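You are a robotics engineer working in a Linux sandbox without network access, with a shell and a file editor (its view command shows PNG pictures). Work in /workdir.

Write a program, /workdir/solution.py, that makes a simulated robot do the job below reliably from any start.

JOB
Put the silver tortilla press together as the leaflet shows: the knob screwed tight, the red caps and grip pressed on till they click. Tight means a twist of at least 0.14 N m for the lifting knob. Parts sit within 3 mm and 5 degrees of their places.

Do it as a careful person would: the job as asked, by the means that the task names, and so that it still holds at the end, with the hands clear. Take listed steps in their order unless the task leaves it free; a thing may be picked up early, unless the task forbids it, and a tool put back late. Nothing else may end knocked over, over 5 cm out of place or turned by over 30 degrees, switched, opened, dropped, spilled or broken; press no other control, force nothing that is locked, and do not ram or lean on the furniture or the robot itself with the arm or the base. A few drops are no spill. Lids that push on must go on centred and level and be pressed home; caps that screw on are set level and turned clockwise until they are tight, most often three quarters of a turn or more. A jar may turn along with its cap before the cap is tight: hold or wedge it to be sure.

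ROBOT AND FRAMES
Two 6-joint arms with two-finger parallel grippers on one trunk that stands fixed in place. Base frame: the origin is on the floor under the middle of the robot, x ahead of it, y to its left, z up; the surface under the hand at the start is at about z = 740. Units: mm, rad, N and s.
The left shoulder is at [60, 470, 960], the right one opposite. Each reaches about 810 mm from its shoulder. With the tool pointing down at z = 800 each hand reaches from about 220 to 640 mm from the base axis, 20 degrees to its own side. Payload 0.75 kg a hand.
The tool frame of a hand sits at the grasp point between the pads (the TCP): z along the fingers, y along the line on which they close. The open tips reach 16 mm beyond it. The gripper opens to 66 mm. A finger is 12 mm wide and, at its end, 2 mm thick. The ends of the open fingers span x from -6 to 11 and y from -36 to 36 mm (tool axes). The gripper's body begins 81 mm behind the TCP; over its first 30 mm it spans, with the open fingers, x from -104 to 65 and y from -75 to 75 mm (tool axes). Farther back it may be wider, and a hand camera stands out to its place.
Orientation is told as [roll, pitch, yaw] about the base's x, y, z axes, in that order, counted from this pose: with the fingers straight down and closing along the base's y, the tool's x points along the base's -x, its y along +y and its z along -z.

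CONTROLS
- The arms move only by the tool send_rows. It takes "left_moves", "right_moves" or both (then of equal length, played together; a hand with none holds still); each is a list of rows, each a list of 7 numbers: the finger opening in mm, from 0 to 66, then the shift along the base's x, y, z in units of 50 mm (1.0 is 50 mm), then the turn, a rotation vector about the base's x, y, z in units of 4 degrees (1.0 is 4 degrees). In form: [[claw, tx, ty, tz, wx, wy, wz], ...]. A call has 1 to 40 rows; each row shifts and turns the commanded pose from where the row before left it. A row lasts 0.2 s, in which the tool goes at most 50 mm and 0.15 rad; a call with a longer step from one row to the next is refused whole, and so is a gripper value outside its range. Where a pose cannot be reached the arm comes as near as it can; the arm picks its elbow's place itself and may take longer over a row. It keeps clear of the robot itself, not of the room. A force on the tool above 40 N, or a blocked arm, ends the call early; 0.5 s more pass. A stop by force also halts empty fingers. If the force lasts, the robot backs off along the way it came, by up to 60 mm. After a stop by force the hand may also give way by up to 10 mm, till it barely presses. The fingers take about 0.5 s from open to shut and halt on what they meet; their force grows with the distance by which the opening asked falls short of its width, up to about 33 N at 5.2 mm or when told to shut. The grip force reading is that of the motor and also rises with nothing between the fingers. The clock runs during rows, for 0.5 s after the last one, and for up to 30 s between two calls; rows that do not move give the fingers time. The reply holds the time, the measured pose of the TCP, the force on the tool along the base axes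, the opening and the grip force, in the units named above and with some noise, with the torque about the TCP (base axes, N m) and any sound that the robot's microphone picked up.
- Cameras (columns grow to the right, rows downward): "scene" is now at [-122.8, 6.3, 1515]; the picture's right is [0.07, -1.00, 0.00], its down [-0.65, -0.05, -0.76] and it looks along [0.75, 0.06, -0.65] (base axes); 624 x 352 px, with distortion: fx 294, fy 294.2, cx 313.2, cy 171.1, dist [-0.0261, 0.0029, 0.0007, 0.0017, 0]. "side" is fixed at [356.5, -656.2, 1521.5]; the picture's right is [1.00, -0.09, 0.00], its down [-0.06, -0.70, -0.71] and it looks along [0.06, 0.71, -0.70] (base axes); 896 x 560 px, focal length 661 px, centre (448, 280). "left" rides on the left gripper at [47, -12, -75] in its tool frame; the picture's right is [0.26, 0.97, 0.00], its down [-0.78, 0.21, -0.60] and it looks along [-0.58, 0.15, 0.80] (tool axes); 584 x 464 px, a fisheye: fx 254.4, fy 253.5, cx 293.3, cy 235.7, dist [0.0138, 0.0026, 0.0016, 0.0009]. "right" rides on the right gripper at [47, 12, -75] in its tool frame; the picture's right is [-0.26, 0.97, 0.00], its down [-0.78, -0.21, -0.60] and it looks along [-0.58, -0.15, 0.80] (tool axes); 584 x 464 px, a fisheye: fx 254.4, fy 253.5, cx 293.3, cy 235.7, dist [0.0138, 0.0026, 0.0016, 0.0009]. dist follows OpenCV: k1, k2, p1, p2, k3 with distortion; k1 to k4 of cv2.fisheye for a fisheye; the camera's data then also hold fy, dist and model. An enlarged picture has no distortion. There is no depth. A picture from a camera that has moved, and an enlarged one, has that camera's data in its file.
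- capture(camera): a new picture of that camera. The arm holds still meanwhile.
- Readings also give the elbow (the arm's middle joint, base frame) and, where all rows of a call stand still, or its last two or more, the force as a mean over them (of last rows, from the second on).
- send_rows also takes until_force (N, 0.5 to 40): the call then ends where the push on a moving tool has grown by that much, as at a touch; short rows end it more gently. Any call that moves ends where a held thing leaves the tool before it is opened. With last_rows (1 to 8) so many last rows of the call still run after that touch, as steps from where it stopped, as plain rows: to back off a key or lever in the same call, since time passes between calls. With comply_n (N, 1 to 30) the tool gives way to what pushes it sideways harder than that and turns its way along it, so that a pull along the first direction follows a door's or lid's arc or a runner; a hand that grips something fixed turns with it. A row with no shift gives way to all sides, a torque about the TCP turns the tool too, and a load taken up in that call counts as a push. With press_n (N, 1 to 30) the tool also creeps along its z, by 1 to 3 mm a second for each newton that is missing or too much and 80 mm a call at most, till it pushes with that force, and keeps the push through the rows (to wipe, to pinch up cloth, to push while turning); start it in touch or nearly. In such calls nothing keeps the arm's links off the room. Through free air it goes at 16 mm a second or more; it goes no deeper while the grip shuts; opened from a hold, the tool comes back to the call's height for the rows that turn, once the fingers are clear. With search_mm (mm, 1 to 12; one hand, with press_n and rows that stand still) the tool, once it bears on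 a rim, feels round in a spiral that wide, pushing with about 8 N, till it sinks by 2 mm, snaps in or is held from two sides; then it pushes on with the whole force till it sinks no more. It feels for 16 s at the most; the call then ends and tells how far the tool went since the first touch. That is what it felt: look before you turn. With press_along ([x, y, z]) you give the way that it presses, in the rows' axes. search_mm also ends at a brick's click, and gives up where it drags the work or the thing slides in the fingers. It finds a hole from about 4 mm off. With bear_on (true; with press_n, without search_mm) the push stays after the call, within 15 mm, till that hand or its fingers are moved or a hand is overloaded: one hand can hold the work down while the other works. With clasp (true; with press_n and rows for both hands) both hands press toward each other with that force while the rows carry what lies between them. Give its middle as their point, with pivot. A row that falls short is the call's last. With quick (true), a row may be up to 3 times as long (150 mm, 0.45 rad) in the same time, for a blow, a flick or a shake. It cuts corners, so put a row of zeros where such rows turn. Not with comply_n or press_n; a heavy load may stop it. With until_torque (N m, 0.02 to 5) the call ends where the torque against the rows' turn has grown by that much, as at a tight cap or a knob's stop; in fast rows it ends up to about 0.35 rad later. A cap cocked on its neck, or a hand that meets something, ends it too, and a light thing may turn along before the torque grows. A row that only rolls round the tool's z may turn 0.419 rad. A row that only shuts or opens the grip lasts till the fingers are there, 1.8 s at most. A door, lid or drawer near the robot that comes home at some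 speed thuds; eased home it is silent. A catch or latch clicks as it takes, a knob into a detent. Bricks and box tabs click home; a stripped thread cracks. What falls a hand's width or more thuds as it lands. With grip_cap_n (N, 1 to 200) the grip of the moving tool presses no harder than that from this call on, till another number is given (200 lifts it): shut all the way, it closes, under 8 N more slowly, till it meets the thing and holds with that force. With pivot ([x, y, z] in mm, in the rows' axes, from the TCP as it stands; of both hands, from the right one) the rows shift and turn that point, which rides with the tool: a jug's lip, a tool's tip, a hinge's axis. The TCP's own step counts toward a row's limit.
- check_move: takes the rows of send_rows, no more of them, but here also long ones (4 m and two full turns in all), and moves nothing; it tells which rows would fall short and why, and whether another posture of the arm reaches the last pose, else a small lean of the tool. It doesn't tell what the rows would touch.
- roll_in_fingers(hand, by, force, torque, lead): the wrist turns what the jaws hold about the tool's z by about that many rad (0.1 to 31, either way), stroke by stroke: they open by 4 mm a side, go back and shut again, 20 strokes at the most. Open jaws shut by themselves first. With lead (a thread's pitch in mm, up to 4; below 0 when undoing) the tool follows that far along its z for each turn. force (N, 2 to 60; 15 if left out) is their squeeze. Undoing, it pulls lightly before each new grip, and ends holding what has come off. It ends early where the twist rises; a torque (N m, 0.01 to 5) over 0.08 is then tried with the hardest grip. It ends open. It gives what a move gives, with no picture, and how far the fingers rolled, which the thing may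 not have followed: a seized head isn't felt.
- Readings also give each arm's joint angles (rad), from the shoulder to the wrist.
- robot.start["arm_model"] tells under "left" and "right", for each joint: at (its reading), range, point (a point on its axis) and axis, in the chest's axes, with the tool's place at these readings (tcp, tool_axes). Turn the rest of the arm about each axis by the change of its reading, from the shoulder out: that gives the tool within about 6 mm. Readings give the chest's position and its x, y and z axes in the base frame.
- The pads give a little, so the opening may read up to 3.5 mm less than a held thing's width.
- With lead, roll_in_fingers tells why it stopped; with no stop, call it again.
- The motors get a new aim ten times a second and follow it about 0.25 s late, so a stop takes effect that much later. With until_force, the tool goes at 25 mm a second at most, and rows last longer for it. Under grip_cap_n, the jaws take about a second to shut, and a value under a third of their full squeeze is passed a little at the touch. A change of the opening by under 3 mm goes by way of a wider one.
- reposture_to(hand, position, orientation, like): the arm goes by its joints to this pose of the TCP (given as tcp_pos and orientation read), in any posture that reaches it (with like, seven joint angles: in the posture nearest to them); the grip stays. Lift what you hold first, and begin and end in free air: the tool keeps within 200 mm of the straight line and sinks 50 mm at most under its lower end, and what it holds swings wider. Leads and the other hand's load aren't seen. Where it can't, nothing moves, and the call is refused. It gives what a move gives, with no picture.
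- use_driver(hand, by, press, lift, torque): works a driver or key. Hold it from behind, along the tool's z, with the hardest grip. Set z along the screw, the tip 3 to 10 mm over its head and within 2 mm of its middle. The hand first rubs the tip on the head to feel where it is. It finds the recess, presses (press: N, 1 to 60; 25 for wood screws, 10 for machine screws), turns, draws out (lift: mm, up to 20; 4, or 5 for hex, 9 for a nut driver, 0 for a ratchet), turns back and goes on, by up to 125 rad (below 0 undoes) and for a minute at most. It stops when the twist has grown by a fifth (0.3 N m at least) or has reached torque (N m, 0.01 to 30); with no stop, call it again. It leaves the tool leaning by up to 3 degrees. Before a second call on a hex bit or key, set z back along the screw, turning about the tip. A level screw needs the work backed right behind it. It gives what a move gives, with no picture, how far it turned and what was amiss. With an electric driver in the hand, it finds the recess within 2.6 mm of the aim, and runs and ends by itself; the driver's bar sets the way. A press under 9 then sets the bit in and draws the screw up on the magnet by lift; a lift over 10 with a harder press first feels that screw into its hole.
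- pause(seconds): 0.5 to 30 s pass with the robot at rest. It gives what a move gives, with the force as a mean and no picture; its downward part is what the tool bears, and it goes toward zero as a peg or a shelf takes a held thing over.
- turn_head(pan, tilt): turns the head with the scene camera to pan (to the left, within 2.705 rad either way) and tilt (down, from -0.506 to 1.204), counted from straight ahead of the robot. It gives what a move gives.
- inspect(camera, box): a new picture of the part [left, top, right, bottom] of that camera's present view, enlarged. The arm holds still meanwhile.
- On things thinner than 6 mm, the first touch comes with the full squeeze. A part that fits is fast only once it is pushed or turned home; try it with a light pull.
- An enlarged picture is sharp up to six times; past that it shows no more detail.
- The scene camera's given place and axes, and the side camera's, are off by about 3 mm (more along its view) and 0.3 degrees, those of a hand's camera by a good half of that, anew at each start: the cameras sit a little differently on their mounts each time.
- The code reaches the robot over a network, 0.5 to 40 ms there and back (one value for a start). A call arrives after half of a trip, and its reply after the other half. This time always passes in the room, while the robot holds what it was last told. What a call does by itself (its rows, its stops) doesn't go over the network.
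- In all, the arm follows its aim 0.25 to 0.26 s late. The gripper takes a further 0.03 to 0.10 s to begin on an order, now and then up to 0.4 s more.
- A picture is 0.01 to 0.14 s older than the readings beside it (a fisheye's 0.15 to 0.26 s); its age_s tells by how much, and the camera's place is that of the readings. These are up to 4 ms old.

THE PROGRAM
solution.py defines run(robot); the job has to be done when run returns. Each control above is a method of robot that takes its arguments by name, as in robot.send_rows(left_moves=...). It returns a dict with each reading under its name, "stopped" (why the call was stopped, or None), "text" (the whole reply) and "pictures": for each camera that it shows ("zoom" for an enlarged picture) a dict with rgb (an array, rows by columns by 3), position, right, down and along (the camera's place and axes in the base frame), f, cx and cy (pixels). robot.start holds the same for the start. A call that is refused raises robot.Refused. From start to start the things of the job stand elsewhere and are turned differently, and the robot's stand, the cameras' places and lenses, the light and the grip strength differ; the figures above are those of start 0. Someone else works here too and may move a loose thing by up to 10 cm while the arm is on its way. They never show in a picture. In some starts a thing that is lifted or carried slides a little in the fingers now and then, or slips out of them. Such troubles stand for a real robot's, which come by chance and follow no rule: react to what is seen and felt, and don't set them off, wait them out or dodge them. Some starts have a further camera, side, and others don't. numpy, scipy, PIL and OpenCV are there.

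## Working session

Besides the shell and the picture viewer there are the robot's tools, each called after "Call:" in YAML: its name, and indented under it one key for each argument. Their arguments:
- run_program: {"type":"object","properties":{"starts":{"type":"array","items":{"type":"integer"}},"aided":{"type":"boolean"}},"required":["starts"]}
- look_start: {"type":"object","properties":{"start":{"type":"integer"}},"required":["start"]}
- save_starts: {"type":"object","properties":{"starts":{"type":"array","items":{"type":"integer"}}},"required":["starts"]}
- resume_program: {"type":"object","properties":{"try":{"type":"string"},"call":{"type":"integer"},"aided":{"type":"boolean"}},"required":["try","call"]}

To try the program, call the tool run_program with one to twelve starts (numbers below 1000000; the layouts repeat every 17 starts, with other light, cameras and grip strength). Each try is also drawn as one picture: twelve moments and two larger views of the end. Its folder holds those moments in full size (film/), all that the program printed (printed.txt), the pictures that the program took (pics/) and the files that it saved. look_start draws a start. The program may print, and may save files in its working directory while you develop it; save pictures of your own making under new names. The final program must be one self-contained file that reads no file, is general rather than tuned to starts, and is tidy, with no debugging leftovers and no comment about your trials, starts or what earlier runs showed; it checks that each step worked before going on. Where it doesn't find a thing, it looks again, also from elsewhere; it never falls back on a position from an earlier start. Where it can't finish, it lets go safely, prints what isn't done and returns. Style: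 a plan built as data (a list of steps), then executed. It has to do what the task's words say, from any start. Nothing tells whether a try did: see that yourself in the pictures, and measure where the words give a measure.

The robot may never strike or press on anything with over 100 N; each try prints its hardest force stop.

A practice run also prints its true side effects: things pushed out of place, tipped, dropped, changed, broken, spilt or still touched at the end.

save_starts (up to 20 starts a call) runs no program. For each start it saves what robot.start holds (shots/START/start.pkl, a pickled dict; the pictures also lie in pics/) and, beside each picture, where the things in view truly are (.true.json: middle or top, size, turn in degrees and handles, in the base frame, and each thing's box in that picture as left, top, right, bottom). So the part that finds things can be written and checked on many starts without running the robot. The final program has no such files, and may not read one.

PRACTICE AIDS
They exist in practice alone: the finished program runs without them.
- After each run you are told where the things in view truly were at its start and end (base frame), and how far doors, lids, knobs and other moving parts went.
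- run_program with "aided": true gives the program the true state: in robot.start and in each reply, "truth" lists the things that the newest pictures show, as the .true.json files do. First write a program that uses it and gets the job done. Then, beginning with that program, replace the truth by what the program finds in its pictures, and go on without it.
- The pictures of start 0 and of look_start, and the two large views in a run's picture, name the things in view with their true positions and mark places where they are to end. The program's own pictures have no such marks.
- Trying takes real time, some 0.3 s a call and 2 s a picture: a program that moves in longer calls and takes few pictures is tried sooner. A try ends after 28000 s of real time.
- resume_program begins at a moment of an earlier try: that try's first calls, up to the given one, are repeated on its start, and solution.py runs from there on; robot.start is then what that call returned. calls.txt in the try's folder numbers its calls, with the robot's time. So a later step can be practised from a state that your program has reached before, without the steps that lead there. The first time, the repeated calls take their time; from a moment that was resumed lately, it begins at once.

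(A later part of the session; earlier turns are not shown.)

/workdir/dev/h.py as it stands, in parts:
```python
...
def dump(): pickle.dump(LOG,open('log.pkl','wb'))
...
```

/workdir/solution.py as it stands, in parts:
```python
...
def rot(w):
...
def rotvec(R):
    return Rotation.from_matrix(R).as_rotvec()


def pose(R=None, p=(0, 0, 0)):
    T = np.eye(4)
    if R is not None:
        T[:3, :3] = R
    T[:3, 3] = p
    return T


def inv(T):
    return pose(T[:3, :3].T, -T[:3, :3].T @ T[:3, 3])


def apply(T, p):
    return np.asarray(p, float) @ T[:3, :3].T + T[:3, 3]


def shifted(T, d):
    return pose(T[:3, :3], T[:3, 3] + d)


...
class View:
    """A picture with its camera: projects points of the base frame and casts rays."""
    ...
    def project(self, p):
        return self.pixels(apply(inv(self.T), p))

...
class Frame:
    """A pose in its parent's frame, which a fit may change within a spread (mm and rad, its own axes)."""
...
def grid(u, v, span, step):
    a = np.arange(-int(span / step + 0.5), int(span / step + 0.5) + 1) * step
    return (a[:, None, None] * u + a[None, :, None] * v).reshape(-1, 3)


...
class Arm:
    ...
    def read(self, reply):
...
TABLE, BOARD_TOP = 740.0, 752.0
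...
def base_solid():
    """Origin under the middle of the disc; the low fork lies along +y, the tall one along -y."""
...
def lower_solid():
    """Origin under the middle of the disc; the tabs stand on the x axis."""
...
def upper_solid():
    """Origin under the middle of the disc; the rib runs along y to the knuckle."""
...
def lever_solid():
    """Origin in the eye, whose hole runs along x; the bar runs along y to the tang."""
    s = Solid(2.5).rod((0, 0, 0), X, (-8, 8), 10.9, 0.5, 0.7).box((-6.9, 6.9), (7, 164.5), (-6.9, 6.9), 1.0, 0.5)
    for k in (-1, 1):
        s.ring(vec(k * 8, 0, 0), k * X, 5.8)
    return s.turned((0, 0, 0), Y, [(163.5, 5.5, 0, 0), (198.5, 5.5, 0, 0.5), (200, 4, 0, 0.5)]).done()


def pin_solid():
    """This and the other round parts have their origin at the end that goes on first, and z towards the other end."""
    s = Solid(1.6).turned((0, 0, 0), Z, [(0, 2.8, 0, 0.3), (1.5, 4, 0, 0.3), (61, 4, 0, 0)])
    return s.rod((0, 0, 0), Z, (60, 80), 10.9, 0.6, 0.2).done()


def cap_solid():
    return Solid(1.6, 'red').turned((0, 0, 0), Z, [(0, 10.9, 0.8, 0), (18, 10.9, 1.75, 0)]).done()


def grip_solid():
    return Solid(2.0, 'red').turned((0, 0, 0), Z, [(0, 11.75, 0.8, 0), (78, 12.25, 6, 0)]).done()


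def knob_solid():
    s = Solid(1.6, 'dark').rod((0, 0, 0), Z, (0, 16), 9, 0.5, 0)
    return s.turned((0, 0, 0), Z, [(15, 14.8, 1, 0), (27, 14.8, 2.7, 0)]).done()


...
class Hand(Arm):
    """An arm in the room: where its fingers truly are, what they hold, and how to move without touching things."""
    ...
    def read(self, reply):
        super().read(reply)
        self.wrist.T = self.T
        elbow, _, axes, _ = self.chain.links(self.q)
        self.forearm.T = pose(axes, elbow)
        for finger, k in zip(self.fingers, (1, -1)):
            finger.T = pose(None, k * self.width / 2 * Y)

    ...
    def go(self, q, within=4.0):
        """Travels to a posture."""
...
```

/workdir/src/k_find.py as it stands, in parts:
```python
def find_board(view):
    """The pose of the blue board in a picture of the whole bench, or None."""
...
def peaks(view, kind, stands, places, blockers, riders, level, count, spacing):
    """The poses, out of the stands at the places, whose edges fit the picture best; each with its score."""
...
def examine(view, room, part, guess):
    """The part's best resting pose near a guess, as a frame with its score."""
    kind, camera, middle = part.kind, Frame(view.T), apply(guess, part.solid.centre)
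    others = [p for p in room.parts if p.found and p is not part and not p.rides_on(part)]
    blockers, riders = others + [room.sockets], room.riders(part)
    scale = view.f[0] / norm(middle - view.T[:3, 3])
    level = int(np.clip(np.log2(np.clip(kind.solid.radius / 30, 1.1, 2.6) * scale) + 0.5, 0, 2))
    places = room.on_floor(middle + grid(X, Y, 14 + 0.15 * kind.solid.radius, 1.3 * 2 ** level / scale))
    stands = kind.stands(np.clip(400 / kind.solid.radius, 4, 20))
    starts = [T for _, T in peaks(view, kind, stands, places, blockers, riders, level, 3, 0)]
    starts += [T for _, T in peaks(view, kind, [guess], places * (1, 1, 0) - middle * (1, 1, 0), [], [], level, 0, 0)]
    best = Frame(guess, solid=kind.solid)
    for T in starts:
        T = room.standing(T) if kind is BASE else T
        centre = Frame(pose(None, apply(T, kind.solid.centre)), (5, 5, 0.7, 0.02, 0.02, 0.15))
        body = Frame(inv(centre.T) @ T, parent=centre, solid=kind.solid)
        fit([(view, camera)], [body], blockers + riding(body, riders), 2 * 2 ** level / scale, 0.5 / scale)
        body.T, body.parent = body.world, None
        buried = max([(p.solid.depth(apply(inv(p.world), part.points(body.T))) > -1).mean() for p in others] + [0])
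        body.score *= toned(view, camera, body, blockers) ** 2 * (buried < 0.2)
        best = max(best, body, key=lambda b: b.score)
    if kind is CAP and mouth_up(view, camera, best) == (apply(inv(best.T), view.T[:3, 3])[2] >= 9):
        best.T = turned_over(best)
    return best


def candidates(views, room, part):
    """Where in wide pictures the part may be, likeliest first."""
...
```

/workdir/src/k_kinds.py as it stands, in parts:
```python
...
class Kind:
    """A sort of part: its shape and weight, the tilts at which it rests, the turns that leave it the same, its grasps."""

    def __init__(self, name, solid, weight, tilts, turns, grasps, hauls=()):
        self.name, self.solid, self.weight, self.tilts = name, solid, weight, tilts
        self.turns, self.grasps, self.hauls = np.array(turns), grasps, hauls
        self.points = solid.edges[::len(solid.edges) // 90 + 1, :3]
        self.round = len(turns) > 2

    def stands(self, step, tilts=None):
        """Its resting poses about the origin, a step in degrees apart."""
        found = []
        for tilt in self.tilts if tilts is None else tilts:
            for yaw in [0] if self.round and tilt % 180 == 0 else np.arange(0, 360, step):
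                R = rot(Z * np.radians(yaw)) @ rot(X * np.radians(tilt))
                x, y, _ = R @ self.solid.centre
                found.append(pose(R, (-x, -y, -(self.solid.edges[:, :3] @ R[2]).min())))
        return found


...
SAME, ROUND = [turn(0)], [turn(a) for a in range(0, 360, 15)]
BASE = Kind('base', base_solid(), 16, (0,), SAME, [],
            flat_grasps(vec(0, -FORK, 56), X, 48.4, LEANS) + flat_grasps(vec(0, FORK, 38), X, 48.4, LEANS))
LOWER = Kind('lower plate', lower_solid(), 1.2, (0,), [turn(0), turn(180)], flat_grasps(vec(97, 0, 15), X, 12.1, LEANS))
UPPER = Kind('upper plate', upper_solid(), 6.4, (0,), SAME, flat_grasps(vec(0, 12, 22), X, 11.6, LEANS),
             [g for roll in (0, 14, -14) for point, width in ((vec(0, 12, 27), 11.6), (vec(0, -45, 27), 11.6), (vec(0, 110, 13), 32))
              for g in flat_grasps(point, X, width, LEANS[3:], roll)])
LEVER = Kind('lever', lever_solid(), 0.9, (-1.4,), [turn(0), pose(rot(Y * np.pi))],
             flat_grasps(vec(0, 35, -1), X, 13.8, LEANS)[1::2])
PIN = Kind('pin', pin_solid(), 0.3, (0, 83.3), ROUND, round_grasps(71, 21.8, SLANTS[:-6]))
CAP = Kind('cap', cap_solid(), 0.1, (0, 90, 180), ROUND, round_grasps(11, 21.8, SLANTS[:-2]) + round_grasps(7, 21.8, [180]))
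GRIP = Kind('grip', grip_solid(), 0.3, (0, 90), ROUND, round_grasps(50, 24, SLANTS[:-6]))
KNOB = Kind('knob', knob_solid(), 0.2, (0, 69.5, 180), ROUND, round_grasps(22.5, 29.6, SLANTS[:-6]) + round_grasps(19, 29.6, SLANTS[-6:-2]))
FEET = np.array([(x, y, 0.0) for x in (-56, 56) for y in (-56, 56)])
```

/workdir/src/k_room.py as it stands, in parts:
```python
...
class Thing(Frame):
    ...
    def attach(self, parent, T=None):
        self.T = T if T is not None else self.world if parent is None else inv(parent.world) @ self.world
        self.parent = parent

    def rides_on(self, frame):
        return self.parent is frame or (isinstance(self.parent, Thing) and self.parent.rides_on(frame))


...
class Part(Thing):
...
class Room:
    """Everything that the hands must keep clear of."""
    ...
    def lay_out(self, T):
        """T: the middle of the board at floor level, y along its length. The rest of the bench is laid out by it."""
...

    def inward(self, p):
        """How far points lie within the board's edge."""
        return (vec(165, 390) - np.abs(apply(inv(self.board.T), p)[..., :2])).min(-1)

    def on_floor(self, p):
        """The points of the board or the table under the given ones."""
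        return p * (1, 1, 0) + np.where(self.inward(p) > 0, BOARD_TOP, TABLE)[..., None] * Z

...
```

```bash
cd /workdir; python3 - <<'E'
s=open('src/k_find.py').read()
s=s.replace('''    places = room.on_floor(middle + grid(X, Y, 14 + 0.15 * kind.solid.radius, 1.3 * 2 ** level / scale))
    stands = kind.stands(np.clip(400 / kind.solid.radius, 4, 20))
    starts = [T for _, T in peaks(view, kind, stands, places, blockers, riders, level, 3, 0)]
    starts += [T for _, T in peaks(view, kind, [guess], places * (1, 1, 0) - middle * (1, 1, 0), [], [], level, 0, 0)]
    best = Frame(guess, solid=kind.solid)
    for T in starts:
''','''    places = middle + grid(X, Y, 14 + 0.15 * kind.solid.radius, 1.3 * 2 ** level / scale)
    stands = kind.stands(np.clip(400 / kind.solid.radius, 4, 20))
    starts = peaks(view, kind, stands, room.on_floor(places), blockers, riders, level, 3, 0)
    starts += peaks(view, kind, [shifted(guess, -middle)], places, blockers, riders, level, 1, 0)
    best = Frame(guess, solid=kind.solid)
    for _, T in starts:
''')
s+='''

class Head:
    """The head's camera, which finds the board and the parts on the bench."""

    def __init__(self, robot, room):
        self.robot, self.room, self.wide, self.tiles = robot, room, None, []

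    def overlook(self, pan):
        """Takes a picture of the whole bench; tells whether the board is in it."""
        self.robot.turn_head(pan=pan, tilt=0.93)
        self.wide, self.tiles = View(self.robot.capture(camera='scene')['pictures']['scene']), []
        board = find_board(self.wide)
        if board is not None:
            self.room.lay_out(board)
        return board is not None

    def closeup(self, point, size):
        wide = self.wide
        half = int(np.clip(0.5 * size * wide.f[0] / apply(inv(wide.T), point)[2], 52, 120))
        u, v = np.clip(wide.project(point), half, (wide.width - half, wide.height - half)).astype(int).tolist()
        return View(self.robot.inspect(camera='scene', box=[u - half, v - half, u + half, v + half])['pictures']['zoom'])

    def guesses(self, part):
        """Where the part was last seen, the board's holders for it, then the likeliest places on the whole bench."""
        yield [part.world] * part.found + self.room.holders(part.kind)
        if not self.tiles:
            middle = self.room.board.T[:3, 3] + TABLE * Z
            self.tiles = [self.closeup(middle + (x, y, 0), 520) for x in (-230, 50) for y in (-380, 0, 380)]
        for T in candidates(self.tiles, self.room, part):
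            yield [T]

    def locate(self, part):
        best = Frame(part.world)
        for group in self.guesses(part):
            for T in group:
                view = self.closeup(apply(T, part.solid.centre), 2.6 * part.solid.radius)
                best = max(best, examine(view, self.room, part, T), key=lambda b: b.score)
            if best.score > part.kind.score:
                break
        part.found = best.score > 0.7 * part.kind.score
        if part.found:
            part.attach(None, best.T)
'''
open('src/k_find.py','w').write(s)

s=open('src/k_room.py').read()
s=s.replace('''    def inward(self, p):''','''    def riders(self, part):
        """(pose on the part, solid) of what rides on it."""
        return [(inv(part.world) @ p.world, p.solid) for p in self.parts if p.rides_on(part)]

    def holders(self, kind):
        """The poses in which the board's sockets and rests hold a part of this kind."""
        poses = {PIN: [pose(None, (x, -350, BOARD_TOP)) for x in (-125, -65)],
                 LEVER: [pose(rot(Z * a), (-75, 266 - 94.5 * np.cos(a), 770)) for a in (np.pi, 0)]}
        return [self.board.T @ T for T in poses.get(kind, [])]

    def inward(self, p):''')
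open('src/k_room.py','w').write(s)

s=open('src/k_kinds.py').read()
s=s.replace('''    """A sort of part: its shape and weight, the tilts at which it rests, the turns that leave it the same, its grasps."""

    def __init__(self, name, solid, weight, tilts, turns, grasps, hauls=()):
        self.name, self.solid, self.weight, self.tilts = name, solid, weight, tilts
''','''    """A sort of part: its shape, its weight, the score of a sure sighting, the tilts at which it rests, the turns
    that leave it the same, its grasps, and further grasps that only serve to slide it."""

    def __init__(self, name, solid, weight, score, tilts, turns, grasps, hauls=()):
        self.name, self.solid, self.weight, self.score, self.tilts = name, solid, weight, score, tilts
''')
for a,b in (("base_solid(), 16,","base_solid(), 16, 0.48,"),("lower_solid(), 1.2,","lower_solid(), 1.2, 0.72,"),("upper_solid(), 6.4,","upper_solid(), 6.4, 0.55,"),("lever_solid(), 0.9,","lever_solid(), 0.9, 0.7,"),("pin_solid(), 0.3, (0, 83.3)","pin_solid(), 0.3, 0.62, (83.3,)"),("cap_solid(), 0.1,","cap_solid(), 0.1, 0.66,"),("grip_solid(), 0.3,","grip_solid(), 0.3, 0.75,"),("knob_solid(), 0.2,","knob_solid(), 0.2, 0.62,")):
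    assert a in s; s=s.replace(a,b)
open('src/k_kinds.py','w').write(s)
E
mkdir -p old/dev; mv dev/e[0-9]*.py dev/m[0-9].py dev/t[0-3].py dev/ops.py dev/h.py src/k_grasp.py old/dev/ 
cat > dev/hooks.py <<'E'
import pickle, time
LOG=[]
np.set_printoptions(precision=1, suppress=True, linewidth=200)
def log(*a):
    LOG.append(tuple({k:v for k,v in x.items() if k not in('pictures','truth','arm_model')} if isinstance(x,dict) else x for x in a))
def six(T): return np.r_[T[:3,3],np.degrees(rotvec(T[:3,:3]))]
E
cat > dev/s1.py <<'E'
def run(robot):
    room=Room(); s=robot.start
    L,R=Hand(robot,'left',s,room),Hand(robot,'right',s,room); L.other,R.other=R,L
    room.parts=[Part(k) for k in (BASE,UPPER,LOWER,LEVER,PIN,PIN,GRIP,KNOB,CAP,CAP)]
    for h in (L,R): h.go(h.home,15)
    head=Head(robot,room); ok=head.overlook(0.15); truth=robot.capture(camera='scene')['truth']
    global examine
    ex=examine; sc=[]
    def examine(*a):
        b=ex(*a); sc.append(round(float(b.score),2)); return b
    out=[]
    for p in room.parts:
        del sc[:]; t0=time.process_time(); head.locate(p); out.append((p.name,p.found,p.T,list(sc),time.process_time()-t0))
    pickle.dump((room.board.T,out,truth,L.mount,R.mount),open('survey.pkl','wb'))
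E
cat > dev/mk.sh <<'E'
#!/bin/bash
# mk.sh [dev files...]: builds solution.py from src (+ dev hooks if any file is given)
cd /workdir && python3 - "$@" <<'P'
import sys,os
mods='geom cam solid fit kin arm parts kinds room hand find look plan haul job steps'.split()
t='\n\n'.join(open(f'src/k_{m}.py').read() for m in mods if os.path.exists(f'src/k_{m}.py'))
for f in sys.argv[1:]:
    if f.endswith('.pkl'):
        import base64; t+='\nimport base64\nSTATE=pickle.loads(base64.b64decode(%r))\n'%base64.b64encode(open(f,'rb').read())
    else: t+='\n\n'+open(f).read()
open('solution.py','w').write(t)
P
python3 -m py_compile solution.py
E
dev/mk.sh dev/hooks.py dev/s1.py && echo ok
```

```text
ok
```

Call:
run_program:
  starts: [0,1,2,3,4,5,6,7,8]
  aided: true

```text
start 0: the program ran to its end; ended at 67 s after 30 calls; force stops 0; side effects: none; picture: runs/038_start0/film.png
truly, at the start (base frame, mm): press base middle [558.0, 137.0, 798.0], turned -74.0 degrees; lower press plate middle [668.0, 466.0, 766.0], turned -115.0 degrees; upper press plate middle [588.0, -105.0, 772.0], turned -90.0 degrees; press lever middle [497.0, 376.0, 770.0], turned -180.0 degrees; pivot pin middle [447.0, -240.0, 792.0], turned -90.0 degrees; pivot pin middle [507.0, -240.0, 792.0], turned -90.0 degrees; pin cap middle [356.0, -176.0, 749.0], turned 55.0 degrees; pin cap middle [457.0, -153.0, 761.0], turned -89.0 degrees; lever grip middle [430.0, 387.0, 791.0], turned -92.0 degrees; lifting knob middle [679.0, -291.0, 753.0], turned 86.0 degrees; red salsa jar middle [452.0, -385.0, 776.0], turned -100.0 degrees; green salsa jar middle [472.0, -475.0, 776.0], turned -98.0 degrees; blue parts board middle [572.0, 110.0, 768.0], turned -90.0 degrees
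truly, at the end (base frame, mm): press base middle [558.0, 137.0, 798.0], turned -74.0 degrees; lower press plate middle [668.0, 466.0, 766.0], turned -115.0 degrees; upper press plate middle [588.0, -105.0, 772.0], turned -90.0 degrees; press lever middle [497.0, 376.0, 770.0], turned -180.0 degrees; pivot pin middle [447.0, -240.0, 792.0], turned -90.0 degrees; pivot pin middle [507.0, -240.0, 792.0], turned -90.0 degrees; pin cap middle [356.0, -176.0, 749.0], turned 55.0 degrees; pin cap middle [457.0, -153.0, 761.0], turned -89.0 degrees; lever grip middle [430.0, 387.0, 791.0], turned -92.0 degrees; lifting knob middle [679.0, -291.0, 753.0], turned 86.0 degrees; red salsa jar middle [452.0, -385.0, 776.0], turned -100.0 degrees; green salsa jar middle [472.0, -475.0, 776.0], turned -98.0 degrees; brown carton left wall middle [297.0, -665.0, 748.0], turned to 2.0 degrees (shut 90.0, open 0.0); brown carton left bottom flap middle [212.0, -665.0, 748.0], turned to 0.0 degrees (shut 90.0, open 0.0); masa flour box middle [492.0, -580.0, 777.0], turned -7.0 degrees; brown carton left top flap middle [382.0, -665.0, 748.0], turned to 0.0 degrees (shut 90.0, open 0.0)
truly, parts that move: brown carton left wall turns from 90 (shut) to 0 (open) degrees: 2 at the start, 2 to 2 on the way, 2 at the end; brown carton left bottom flap turns from 90 (shut) to 0 (open) degrees: 0 at the start, 0 to 0 on the way, 0 at the end; brown carton left top flap turns from 90 (shut) to 0 (open) degrees: 0 at the start, 0 to 0 on the way, 0 at the end

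start 1: the program ran to its end; ended at 43 s after 27 calls; force stops 0; side effects: none; picture: runs/038_start1/film.png
truly, at the start (base frame, mm): press base middle [572.0, 160.0, 798.0], turned -90.0 degrees; lower press plate middle [640.0, 357.0, 766.0], turned -176.0 degrees; upper press plate middle [588.0, -55.0, 772.0], turned -90.0 degrees; press lever middle [497.0, 426.0, 770.0], turned -180.0 degrees; pivot pin middle [447.0, -190.0, 792.0], turned -90.0 degrees; pivot pin middle [507.0, -190.0, 792.0], turned -90.0 degrees; pin cap middle [385.0, -120.0, 749.0], turned 111.0 degrees; pin cap middle [541.0, -270.0, 749.0], turned -171.0 degrees; lever grip middle [370.0, 168.0, 779.0], turned 34.0 degrees; lifting knob middle [385.0, 42.0, 753.0], turned 104.0 degrees; red salsa jar middle [452.0, -335.0, 776.0], turned -100.0 degrees; blue parts board middle [572.0, 160.0, 768.0], turned -90.0 degrees; green salsa jar middle [472.0, -425.0, 776.0], turned -98.0 degrees
truly, at the end (base frame, mm): press base middle [572.0, 160.0, 798.0], turned -90.0 degrees; lower press plate middle [640.0, 357.0, 766.0], turned -176.0 degrees; upper press plate middle [588.0, -55.0, 772.0], turned -90.0 degrees; press lever middle [497.0, 426.0, 770.0], turned -180.0 degrees; pivot pin middle [447.0, -190.0, 792.0], turned -90.0 degrees; pivot pin middle [507.0, -190.0, 792.0], turned -90.0 degrees; pin cap middle [385.0, -120.0, 749.0], turned 111.0 degrees; pin cap middle [541.0, -270.0, 749.0], turned -171.0 degrees; lever grip middle [370.0, 168.0, 779.0], turned 34.0 degrees; lifting knob middle [385.0, 42.0, 753.0], turned 104.0 degrees; brown carton left wall middle [297.0, -615.0, 748.0], turned to 2.0 degrees (shut 90.0, open 0.0);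 green salsa jar middle [472.0, -425.0, 776.0], turned -98.0 degrees; brown carton left bottom flap middle [212.0, -615.0, 748.0], turned to 0.0 degrees (shut 90.0, open 0.0); red salsa jar middle [452.0, -335.0, 776.0], turned -100.0 degrees; brown carton left top flap middle [382.0, -615.0, 748.0], turned to 0.0 degrees (shut 90.0, open 0.0); masa flour box middle [492.0, -530.0, 777.0], turned -7.0 degrees
truly, parts that move: brown carton left wall turns from 90 (shut) to 0 (open) degrees: 2 at the start, 2 to 2 on the way, 2 at the end; brown carton left bottom flap turns from 90 (shut) to 0 (open) degrees: 0 at the start, 0 to 0 on the way, 0 at the end; brown carton left top flap turns from 90 (shut) to 0 (open) degrees: 0 at the start, 0 to 0 on the way, 0 at the end

start 2: the program ran to its end; ended at 65 s after 30 calls; force stops 0; side effects: none; picture: runs/038_start2/film.png
truly, at the start (base frame, mm): press base middle [572.0, 160.0, 798.0], turned -90.0 degrees; lower press plate middle [627.0, 462.0, 766.0], turned -81.0 degrees; upper press plate middle [639.0, -44.0, 772.0], turned -94.0 degrees; press lever middle [497.0, 426.0, 770.0], turned -180.0 degrees; pivot pin middle [447.0, -190.0, 792.0], turned -90.0 degrees; pivot pin middle [507.0, -190.0, 792.0], turned -90.0 degrees; pin cap middle [447.0, -266.0, 749.0], turned -147.0 degrees; pin cap middle [481.0, -24.0, 761.0], turned -50.0 degrees; lever grip middle [624.0, 295.0, 791.0], turned 78.0 degrees; lifting knob middle [347.0, 116.0, 753.0], turned -7.0 degrees; red salsa jar middle [452.0, -335.0, 776.0], turned -100.0 degrees; blue parts board middle [572.0, 160.0, 768.0], turned -90.0 degrees; green salsa jar middle [472.0, -425.0, 776.0], turned -98.0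 degrees
truly, at the end (base frame, mm): press base middle [572.0, 160.0, 798.0], turned -90.0 degrees; lower press plate middle [627.0, 462.0, 766.0], turned -81.0 degrees; upper press plate middle [639.0, -44.0, 772.0], turned -94.0 degrees; press lever middle [497.0, 426.0, 770.0], turned -180.0 degrees; pivot pin middle [447.0, -190.0, 792.0], turned -90.0 degrees; pivot pin middle [507.0, -190.0, 792.0], turned -90.0 degrees; pin cap middle [447.0, -266.0, 749.0], turned -147.0 degrees; pin cap middle [481.0, -24.0, 761.0], turned -50.0 degrees; lever grip middle [624.0, 295.0, 791.0], turned 78.0 degrees; lifting knob middle [347.0, 116.0, 753.0], turned -7.0 degrees; green salsa jar middle [472.0, -425.0, 776.0], turned -98.0 degrees; brown carton left wall middle [297.0, -615.0, 748.0], turned to 2.0 degrees (shut 90.0, open 0.0); brown carton left bottom flap middle [212.0, -615.0, 748.0], turned to 0.0 degrees (shut 90.0, open 0.0); red salsa jar middle [452.0, -335.0, 776.0], turned -100.0 degrees; brown carton left top flap middle [382.0, -615.0, 748.0], turned to 0.0 degrees (shut 90.0, open 0.0); masa flour box middle [492.0, -530.0, 777.0], turned -7.0 degrees
truly, parts that move: brown carton left wall turns from 90 (shut) to 0 (open) degrees: 2 at the start, 2 to 2 on the way, 2 at the end; brown carton left bottom flap turns from 90 (shut) to 0 (open) degrees: 0 at the start, 0 to 0 on the way, 0 at the end; brown carton left top flap turns from 90 (shut) to 0 (open) degrees: 0 at the start, 0 to 0 on the way, 0 at the end

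start 3: the program ran to its end; ended at 75 s after 30 calls; force stops 0; side effects: none; picture: runs/038_start3/film.png
truly, at the start (base frame, mm): press base middle [613.0, 98.0, 798.0], turned 91.0 degrees; lower press plate middle [685.0, 337.0, 766.0], turned -89.0 degrees; upper press plate middle [646.0, -143.0, 772.0], turned -89.0 degrees; press lever middle [550.0, 336.0, 770.0], turned -179.0 degrees; pivot pin middle [507.0, -280.0, 792.0], turned -89.0 degrees; pivot pin middle [567.0, -279.0, 792.0], turned -89.0 degrees; pin cap middle [411.0, -176.0, 749.0], turned 23.0 degrees; pin cap middle [640.0, -340.0, 751.0], turned -16.0 degrees; lever grip middle [433.0, 273.0, 779.0], turned -26.0 degrees; lifting knob middle [485.0, -225.0, 765.0], turned -76.0 degrees; brown carton left wall middle [347.0, -715.0, 748.0], turned to 2.0 degrees (shut 90.0, open 0.0); brown carton left bottom flap middle [262.0, -715.0, 748.0], turned to 0.0 degrees (shut 90.0, open 0.0); brown carton middle [347.0, -745.0, 742.0], turned -90.0 degrees; brown carton front bottom flap middle [258.0, -745.0, 742.0], turned to 0.0 degrees (shut 90.0, open 0.0); brown carton left top flap middle [432.0, -715.0, 748.0], turned to 0.0 degrees (shut 90.0, open 0.0); brown carton front top flap middle [436.0, -745.0, 742.0], turned to 0.0 degrees (shut 90.0, open 0.0)
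truly, at the end (base frame, mm): press base middle [613.0, 98.0, 798.0], turned 91.0 degrees; lower press plate middle [685.0, 337.0, 766.0], turned -89.0 degrees; upper press plate middle [646.0, -143.0, 772.0], turned -89.0 degrees; press lever middle [550.0, 336.0, 770.0], turned -179.0 degrees; pivot pin middle [507.0, -280.0, 792.0], turned -89.0 degrees; pivot pin middle [567.0, -279.0, 792.0], turned -89.0 degrees; pin cap middle [411.0, -176.0, 749.0], turned 23.0 degrees; pin cap middle [640.0, -340.0, 751.0], turned -16.0 degrees; lever grip middle [433.0, 273.0, 779.0], turned -26.0 degrees; lifting knob middle [485.0, -225.0, 765.0], turned -76.0 degrees; red salsa jar middle [502.0, -435.0, 776.0], turned -100.0 degrees; green salsa jar middle [522.0, -525.0, 776.0], turned -98.0 degrees; brown carton left bottom flap middle [262.0, -715.0, 748.0], turned to 0.0 degrees (shut 90.0, open 0.0); brown carton left wall middle [347.0, -715.0, 748.0], turned to 2.0 degrees (shut 90.0, open 0.0); brown carton front bottom flap middle [258.0, -745.0, 742.0], turned to 0.0 degrees (shut 90.0, open 0.0); masa flour box middle [542.0, -630.0, 777.0], turned -7.0 degrees
truly, parts that move: brown carton left wall turns from 90 (shut) to 0 (open) degrees: 2 at the start, 2 to 2 on the way, 2 at the end; brown carton left bottom flap turns from 90 (shut) to 0 (open) degrees: 0 at the start, 0 to 0 on the way, 0 at the end; brown carton front bottom flap turns from 90 (shut) to 0 (open) degrees: 0 at the start, 0 to 0 on the way, 0 at the end; brown carton left top flap turns from 90 (shut) to 0 (open) degrees: 0 at the start, 0 to 0 on the way, 0 at the end; brown carton front top flap turns from 90 (shut) to 0 (open) degrees: 0 at the start, 0 to 0 on the way, 0 at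 the end

start 4: the program ran to its end; ended at 44 s after 24 calls; force stops 0; side effects: none; picture: runs/038_start4/film.png
truly, at the start (base frame, mm): press base middle [348.0, 203.0, 793.0], turned 160.0 degrees; lower press plate middle [644.0, 455.0, 766.0], turned -107.0 degrees; upper press plate middle [588.0, -105.0, 772.0], turned -90.0 degrees; press lever middle [497.0, 376.0, 770.0], turned 180.0 degrees; pivot pin middle [447.0, -240.0, 792.0], turned -90.0 degrees; pivot pin middle [507.0, -240.0, 792.0], turned -90.0 degrees; pin cap middle [494.0, -322.0, 749.0], turned -168.0 degrees; pin cap middle [459.0, -84.0, 761.0], turned -70.0 degrees; lever grip middle [420.0, 387.0, 791.0], turned -102.0 degrees; lifting knob middle [374.0, -251.0, 753.0], turned 172.0 degrees; red salsa jar middle [452.0, -385.0, 776.0], turned -100.0 degrees; green salsa jar middle [472.0, -475.0, 776.0], turned -98.0 degrees
truly, at the end (base frame, mm): press base middle [348.0, 203.0, 793.0], turned 160.0 degrees; lower press plate middle [644.0, 455.0, 766.0], turned -107.0 degrees; upper press plate middle [588.0, -105.0, 772.0], turned -90.0 degrees; press lever middle [497.0, 376.0, 770.0], turned 180.0 degrees; pivot pin middle [447.0, -240.0, 792.0], turned -90.0 degrees; pivot pin middle [507.0, -240.0, 792.0], turned -90.0 degrees; pin cap middle [494.0, -322.0, 749.0], turned -168.0 degrees; pin cap middle [459.0, -84.0, 761.0], turned -70.0 degrees; lever grip middle [420.0, 387.0, 791.0], turned -102.0 degrees; lifting knob middle [374.0, -251.0, 753.0], turned 172.0 degrees; red salsa jar middle [452.0, -385.0, 776.0], turned -100.0 degrees; green salsa jar middle [472.0, -475.0, 776.0], turned -98.0 degrees; brown carton left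 wall middle [297.0, -665.0, 748.0], turned to 2.0 degrees (shut 90.0, open 0.0); brown carton left bottom flap middle [212.0, -665.0, 748.0], turned to 0.0 degrees (shut 90.0, open 0.0); masa flour box middle [492.0, -580.0, 777.0], turned -7.0 degrees; brown carton left top flap middle [382.0, -665.0, 748.0], turned to 0.0 degrees (shut 90.0, open 0.0)
truly, parts that move: brown carton left wall turns from 90 (shut) to 0 (open) degrees: 2 at the start, 2 to 2 on the way, 2 at the end; brown carton left bottom flap turns from 90 (shut) to 0 (open) degrees: 0 at the start, 0 to 0 on the way, 0 at the end; brown carton left top flap turns from 90 (shut) to 0 (open) degrees: 0 at the start, 0 to 0 on the way, 0 at the end

start 5: the program ran to its end; ended at 41 s after 24 calls; force stops 0; side effects: none; picture: runs/038_start5/film.png
truly, at the start (base frame, mm): press base middle [606.0, 156.0, 798.0], turned -91.0 degrees; lower press plate middle [632.0, 375.0, 766.0], turned -90.0 degrees; upper press plate middle [540.0, -110.0, 772.0], turned -84.0 degrees; press lever middle [497.0, 376.0, 770.0], turned -180.0 degrees; pivot pin middle [447.0, -240.0, 792.0], turned -90.0 degrees; pivot pin middle [507.0, -240.0, 792.0], turned -90.0 degrees; pin cap middle [344.0, -131.0, 749.0], turned -165.0 degrees; pin cap middle [494.0, -304.0, 749.0], turned -117.0 degrees; lever grip middle [367.0, 180.0, 752.0], turned -92.0 degrees; lifting knob middle [549.0, -313.0, 753.0], turned -60.0 degrees; red salsa jar middle [452.0, -385.0, 776.0], turned -100.0 degrees; green salsa jar middle [472.0, -475.0, 776.0], turned -98.0 degrees; blue parts board middle [572.0, 110.0, 768.0], turned -90.0 degrees
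truly, at the end (base frame, mm): press base middle [606.0, 156.0, 798.0], turned -91.0 degrees; lower press plate middle [632.0, 375.0, 766.0], turned -90.0 degrees; upper press plate middle [540.0, -110.0, 772.0], turned -84.0 degrees; press lever middle [497.0, 376.0, 770.0], turned -180.0 degrees; pivot pin middle [447.0, -240.0, 792.0], turned -90.0 degrees; pivot pin middle [507.0, -240.0, 792.0], turned -90.0 degrees; pin cap middle [344.0, -131.0, 749.0], turned -165.0 degrees; pin cap middle [494.0, -304.0, 749.0], turned -117.0 degrees; lever grip middle [367.0, 180.0, 752.0], turned -92.0 degrees; lifting knob middle [549.0, -313.0, 753.0], turned -60.0 degrees; red salsa jar middle [452.0, -385.0, 776.0], turned -100.0 degrees; green salsa jar middle [472.0, -475.0, 776.0], turned -98.0 degrees; brown carton left wall middle [297.0, -665.0, 748.0], turned to 2.0 degrees (shut 90.0, open 0.0); brown carton left bottom flap middle [212.0, -665.0, 748.0], turned to 0.0 degrees (shut 90.0, open 0.0); masa flour box middle [492.0, -580.0, 777.0], turned -7.0 degrees; brown carton left top flap middle [382.0, -665.0, 748.0], turned to 0.0 degrees (shut 90.0, open 0.0)
truly, parts that move: brown carton left wall turns from 90 (shut) to 0 (open) degrees: 2 at the start, 2 to 2 on the way, 2 at the end; brown carton left bottom flap turns from 90 (shut) to 0 (open) degrees: 0 at the start, 0 to 0 on the way, 0 at the end; brown carton left top flap turns from 90 (shut) to 0 (open) degrees: 0 at the start, 0 to 0 on the way, 0 at the end

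start 6: the program ran to its end; ended at 68 s after 35 calls; force stops 0; side effects: none; picture: runs/038_start6/film.png
truly, at the start (base frame, mm): press base middle [440.0, 99.0, 793.0], turned 84.0 degrees; lower press plate middle [635.0, 326.0, 766.0], turned -91.0 degrees; upper press plate middle [581.0, -153.0, 772.0], turned -91.0 degrees; press lever middle [500.0, 329.0, 770.0], turned 179.0 degrees; pivot pin middle [438.0, -285.0, 792.0], turned -91.0 degrees; pivot pin middle [498.0, -286.0, 792.0], turned -91.0 degrees; pin cap middle [463.0, -342.0, 749.0], turned 141.0 degrees; pin cap middle [543.0, -365.0, 749.0], turned -88.0 degrees; lever grip middle [451.0, 256.0, 791.0], turned -87.0 degrees; lifting knob middle [402.0, -128.0, 765.0], turned -178.0 degrees; blue parts board middle [570.0, 62.0, 768.0], turned -91.0 degrees; red salsa jar middle [452.0, -435.0, 776.0], turned -100.0 degrees; green salsa jar middle [472.0, -525.0, 776.0], turned -98.0 degrees
truly, at the end (base frame, mm): press base middle [440.0, 99.0, 793.0], turned 84.0 degrees; lower press plate middle [635.0, 326.0, 766.0], turned -91.0 degrees; upper press plate middle [581.0, -153.0, 772.0], turned -91.0 degrees; press lever middle [500.0, 329.0, 770.0], turned 179.0 degrees; pivot pin middle [438.0, -285.0, 792.0], turned -91.0 degrees; pivot pin middle [498.0, -286.0, 792.0], turned -91.0 degrees; pin cap middle [463.0, -342.0, 749.0], turned 141.0 degrees; pin cap middle [543.0, -365.0, 749.0], turned -88.0 degrees; lever grip middle [451.0, 256.0, 791.0], turned -87.0 degrees; lifting knob middle [402.0, -128.0, 765.0], turned -178.0 degrees; red salsa jar middle [452.0, -435.0, 776.0], turned -100.0 degrees; green salsa jar middle [472.0,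 -525.0, 776.0], turned -98.0 degrees; masa flour box middle [492.0, -630.0, 777.0], turned -7.0 degrees; brown carton left wall middle [297.0, -715.0, 748.0], turned to 2.0 degrees (shut 90.0, open 0.0); brown carton left bottom flap middle [212.0, -715.0, 748.0], turned to 0.0 degrees (shut 90.0, open 0.0); brown carton left top flap middle [382.0, -715.0, 748.0], turned to 0.0 degrees (shut 90.0, open 0.0)
truly, parts that move: brown carton left wall turns from 90 (shut) to 0 (open) degrees: 2 at the start, 2 to 2 on the way, 2 at the end; brown carton left bottom flap turns from 90 (shut) to 0 (open) degrees: 0 at the start, 0 to 0 on the way, 0 at the end; brown carton left top flap turns from 90 (shut) to 0 (open) degrees: 0 at the start, 0 to 0 on the way, 0 at the end

start 7: the program ran to its end; ended at 44 s after 29 calls; force stops 0; side effects: none; picture: runs/038_start7/film.png
truly, at the start (base frame, mm): press base middle [488.0, 266.0, 798.0], turned -83.0 degrees; lower press plate middle [636.0, 554.0, 766.0], turned -10.0 degrees; upper press plate middle [587.0, 45.0, 772.0], turned -90.0 degrees; press lever middle [497.0, 526.0, 770.0], turned -180.0 degrees; pivot pin middle [447.0, -90.0, 792.0], turned -90.0 degrees; pivot pin middle [507.0, -90.0, 792.0], turned -90.0 degrees; pin cap middle [694.0, 180.0, 761.0], turned 173.0 degrees; pin cap middle [431.0, -174.0, 749.0], turned -136.0 degrees; lever grip middle [722.0, 289.0, 791.0], turned -85.0 degrees; lifting knob middle [379.0, -30.0, 753.0], turned 122.0 degrees; red salsa jar middle [452.0, -235.0, 776.0], turned -100.0 degrees; green salsa jar middle [472.0, -325.0, 776.0], turned -98.0 degrees; blue parts board middle [572.0, 260.0, 768.0], turned -90.0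 degrees
truly, at the end (base frame, mm): press base middle [488.0, 266.0, 798.0], turned -83.0 degrees; lower press plate middle [636.0, 554.0, 766.0], turned -10.0 degrees; upper press plate middle [587.0, 45.0, 772.0], turned -90.0 degrees; press lever middle [497.0, 526.0, 770.0], turned -180.0 degrees; pivot pin middle [447.0, -90.0, 792.0], turned -90.0 degrees; pivot pin middle [507.0, -90.0, 792.0], turned -90.0 degrees; pin cap middle [694.0, 180.0, 761.0], turned 173.0 degrees; pin cap middle [431.0, -174.0, 749.0], turned -136.0 degrees; lever grip middle [722.0, 289.0, 791.0], turned -85.0 degrees; lifting knob middle [379.0, -30.0, 753.0], turned 122.0 degrees; brown carton left wall middle [297.0, -515.0, 748.0], turned to 2.0 degrees (shut 90.0, open 0.0); brown carton left bottom flap middle [212.0, -515.0, 748.0], turned to 0.0 degrees (shut 90.0, open 0.0); brown carton middle [297.0, -545.0, 742.0], turned -90.0 degrees; brown carton front bottom flap middle [208.0, -545.0, 742.0], turned to 0.0 degrees (shut 90.0, open 0.0); brown carton left top flap middle [382.0, -515.0, 748.0], turned to 0.0 degrees (shut 90.0, open 0.0); brown carton front top flap middle [386.0, -545.0, 742.0], turned to 0.0 degrees (shut 90.0, open 0.0)
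truly, parts that move: brown carton left wall turns from 90 (shut) to 0 (open) degrees: 2 at the start, 2 to 2 on the way, 2 at the end; brown carton left bottom flap turns from 90 (shut) to 0 (open) degrees: 0 at the start, 0 to 0 on the way, 0 at the end; brown carton left top flap turns from 90 (shut) to 0 (open) degrees: 0 at the start, 0 to 0 on the way, 0 at the end; brown carton front bottom flap turns from 90 (shut) to 0 (open) degrees: 0 at the start, 0 to 0 on the way, 0 at the end; brown carton front top flap turns from 90 (shut) to 0 (open) degrees: 0 at the start, 0 to 0 on the way, 0 at the end

start 8: the program ran to its end; ended at 43 s after 24 calls; force stops 0; side effects: none; picture: runs/038_start8/film.png
truly, at the start (base frame, mm): press base middle [496.0, 255.0, 798.0], turned 88.0 degrees; lower press plate middle [632.0, 525.0, 766.0], turned -90.0 degrees; upper press plate middle [617.0, 25.0, 772.0], turned 178.0 degrees; press lever middle [497.0, 526.0, 770.0], turned -180.0 degrees; pivot pin middle [447.0, -90.0, 792.0], turned -90.0 degrees; pivot pin middle [507.0, -90.0, 792.0], turned -90.0 degrees; pin cap middle [422.0, -165.0, 749.0], turned -21.0 degrees; pin cap middle [371.0, 20.0, 749.0], turned -36.0 degrees; lever grip middle [367.0, 109.0, 752.0], turned 92.0 degrees; lifting knob middle [654.0, -163.0, 753.0], turned -45.0 degrees; blue parts board middle [572.0, 260.0, 768.0], turned -90.0 degrees; red salsa jar middle [452.0, -235.0, 776.0], turned -100.0 degrees; green salsa jar middle [472.0, -325.0, 776.0], turned -98.0 degrees
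truly, at the end (base frame, mm): press base middle [496.0, 255.0, 798.0], turned 88.0 degrees; lower press plate middle [632.0, 525.0, 766.0], turned -90.0 degrees; upper press plate middle [617.0, 25.0, 772.0], turned 178.0 degrees; press lever middle [497.0, 526.0, 770.0], turned -180.0 degrees; pivot pin middle [447.0, -90.0, 792.0], turned -90.0 degrees; pivot pin middle [507.0, -90.0, 792.0], turned -90.0 degrees; pin cap middle [422.0, -165.0, 749.0], turned -21.0 degrees; pin cap middle [371.0, 20.0, 749.0], turned -36.0 degrees; lever grip middle [367.0, 109.0, 752.0], turned 92.0 degrees; lifting knob middle [654.0, -163.0, 753.0], turned -45.0 degrees; brown carton left wall middle [297.0, -515.0, 748.0], turned to 2.0 degrees (shut 90.0, open 0.0); brown carton left bottom flap middle [212.0, -515.0, 748.0], turned to 0.0 degrees (shut 90.0, open 0.0); brown carton middle [297.0, -545.0, 742.0], turned -90.0 degrees; brown carton front bottom flap middle [208.0, -545.0, 742.0], turned to 0.0 degrees (shut 90.0, open 0.0); brown carton left top flap middle [382.0, -515.0, 748.0], turned to 0.0 degrees (shut 90.0, open 0.0); brown carton front top flap middle [386.0, -545.0, 742.0], turned to 0.0 degrees (shut 90.0, open 0.0)
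truly, parts that move: brown carton left wall turns from 90 (shut) to 0 (open) degrees: 2 at the start, 2 to 2 on the way, 2 at the end; brown carton left bottom flap turns from 90 (shut) to 0 (open) degrees: 0 at the start, 0 to 0 on the way, 0 at the end; brown carton front bottom flap turns from 90 (shut) to 0 (open) degrees: 0 at the start, 0 to 0 on the way, 0 at the end; brown carton left top flap turns from 90 (shut) to 0 (open) degrees: 0 at the start, 0 to 0 on the way, 0 at the end; brown carton front top flap turns from 90 (shut) to 0 (open) degrees: 0 at the start, 0 to 0 on the way, 0 at the end
```

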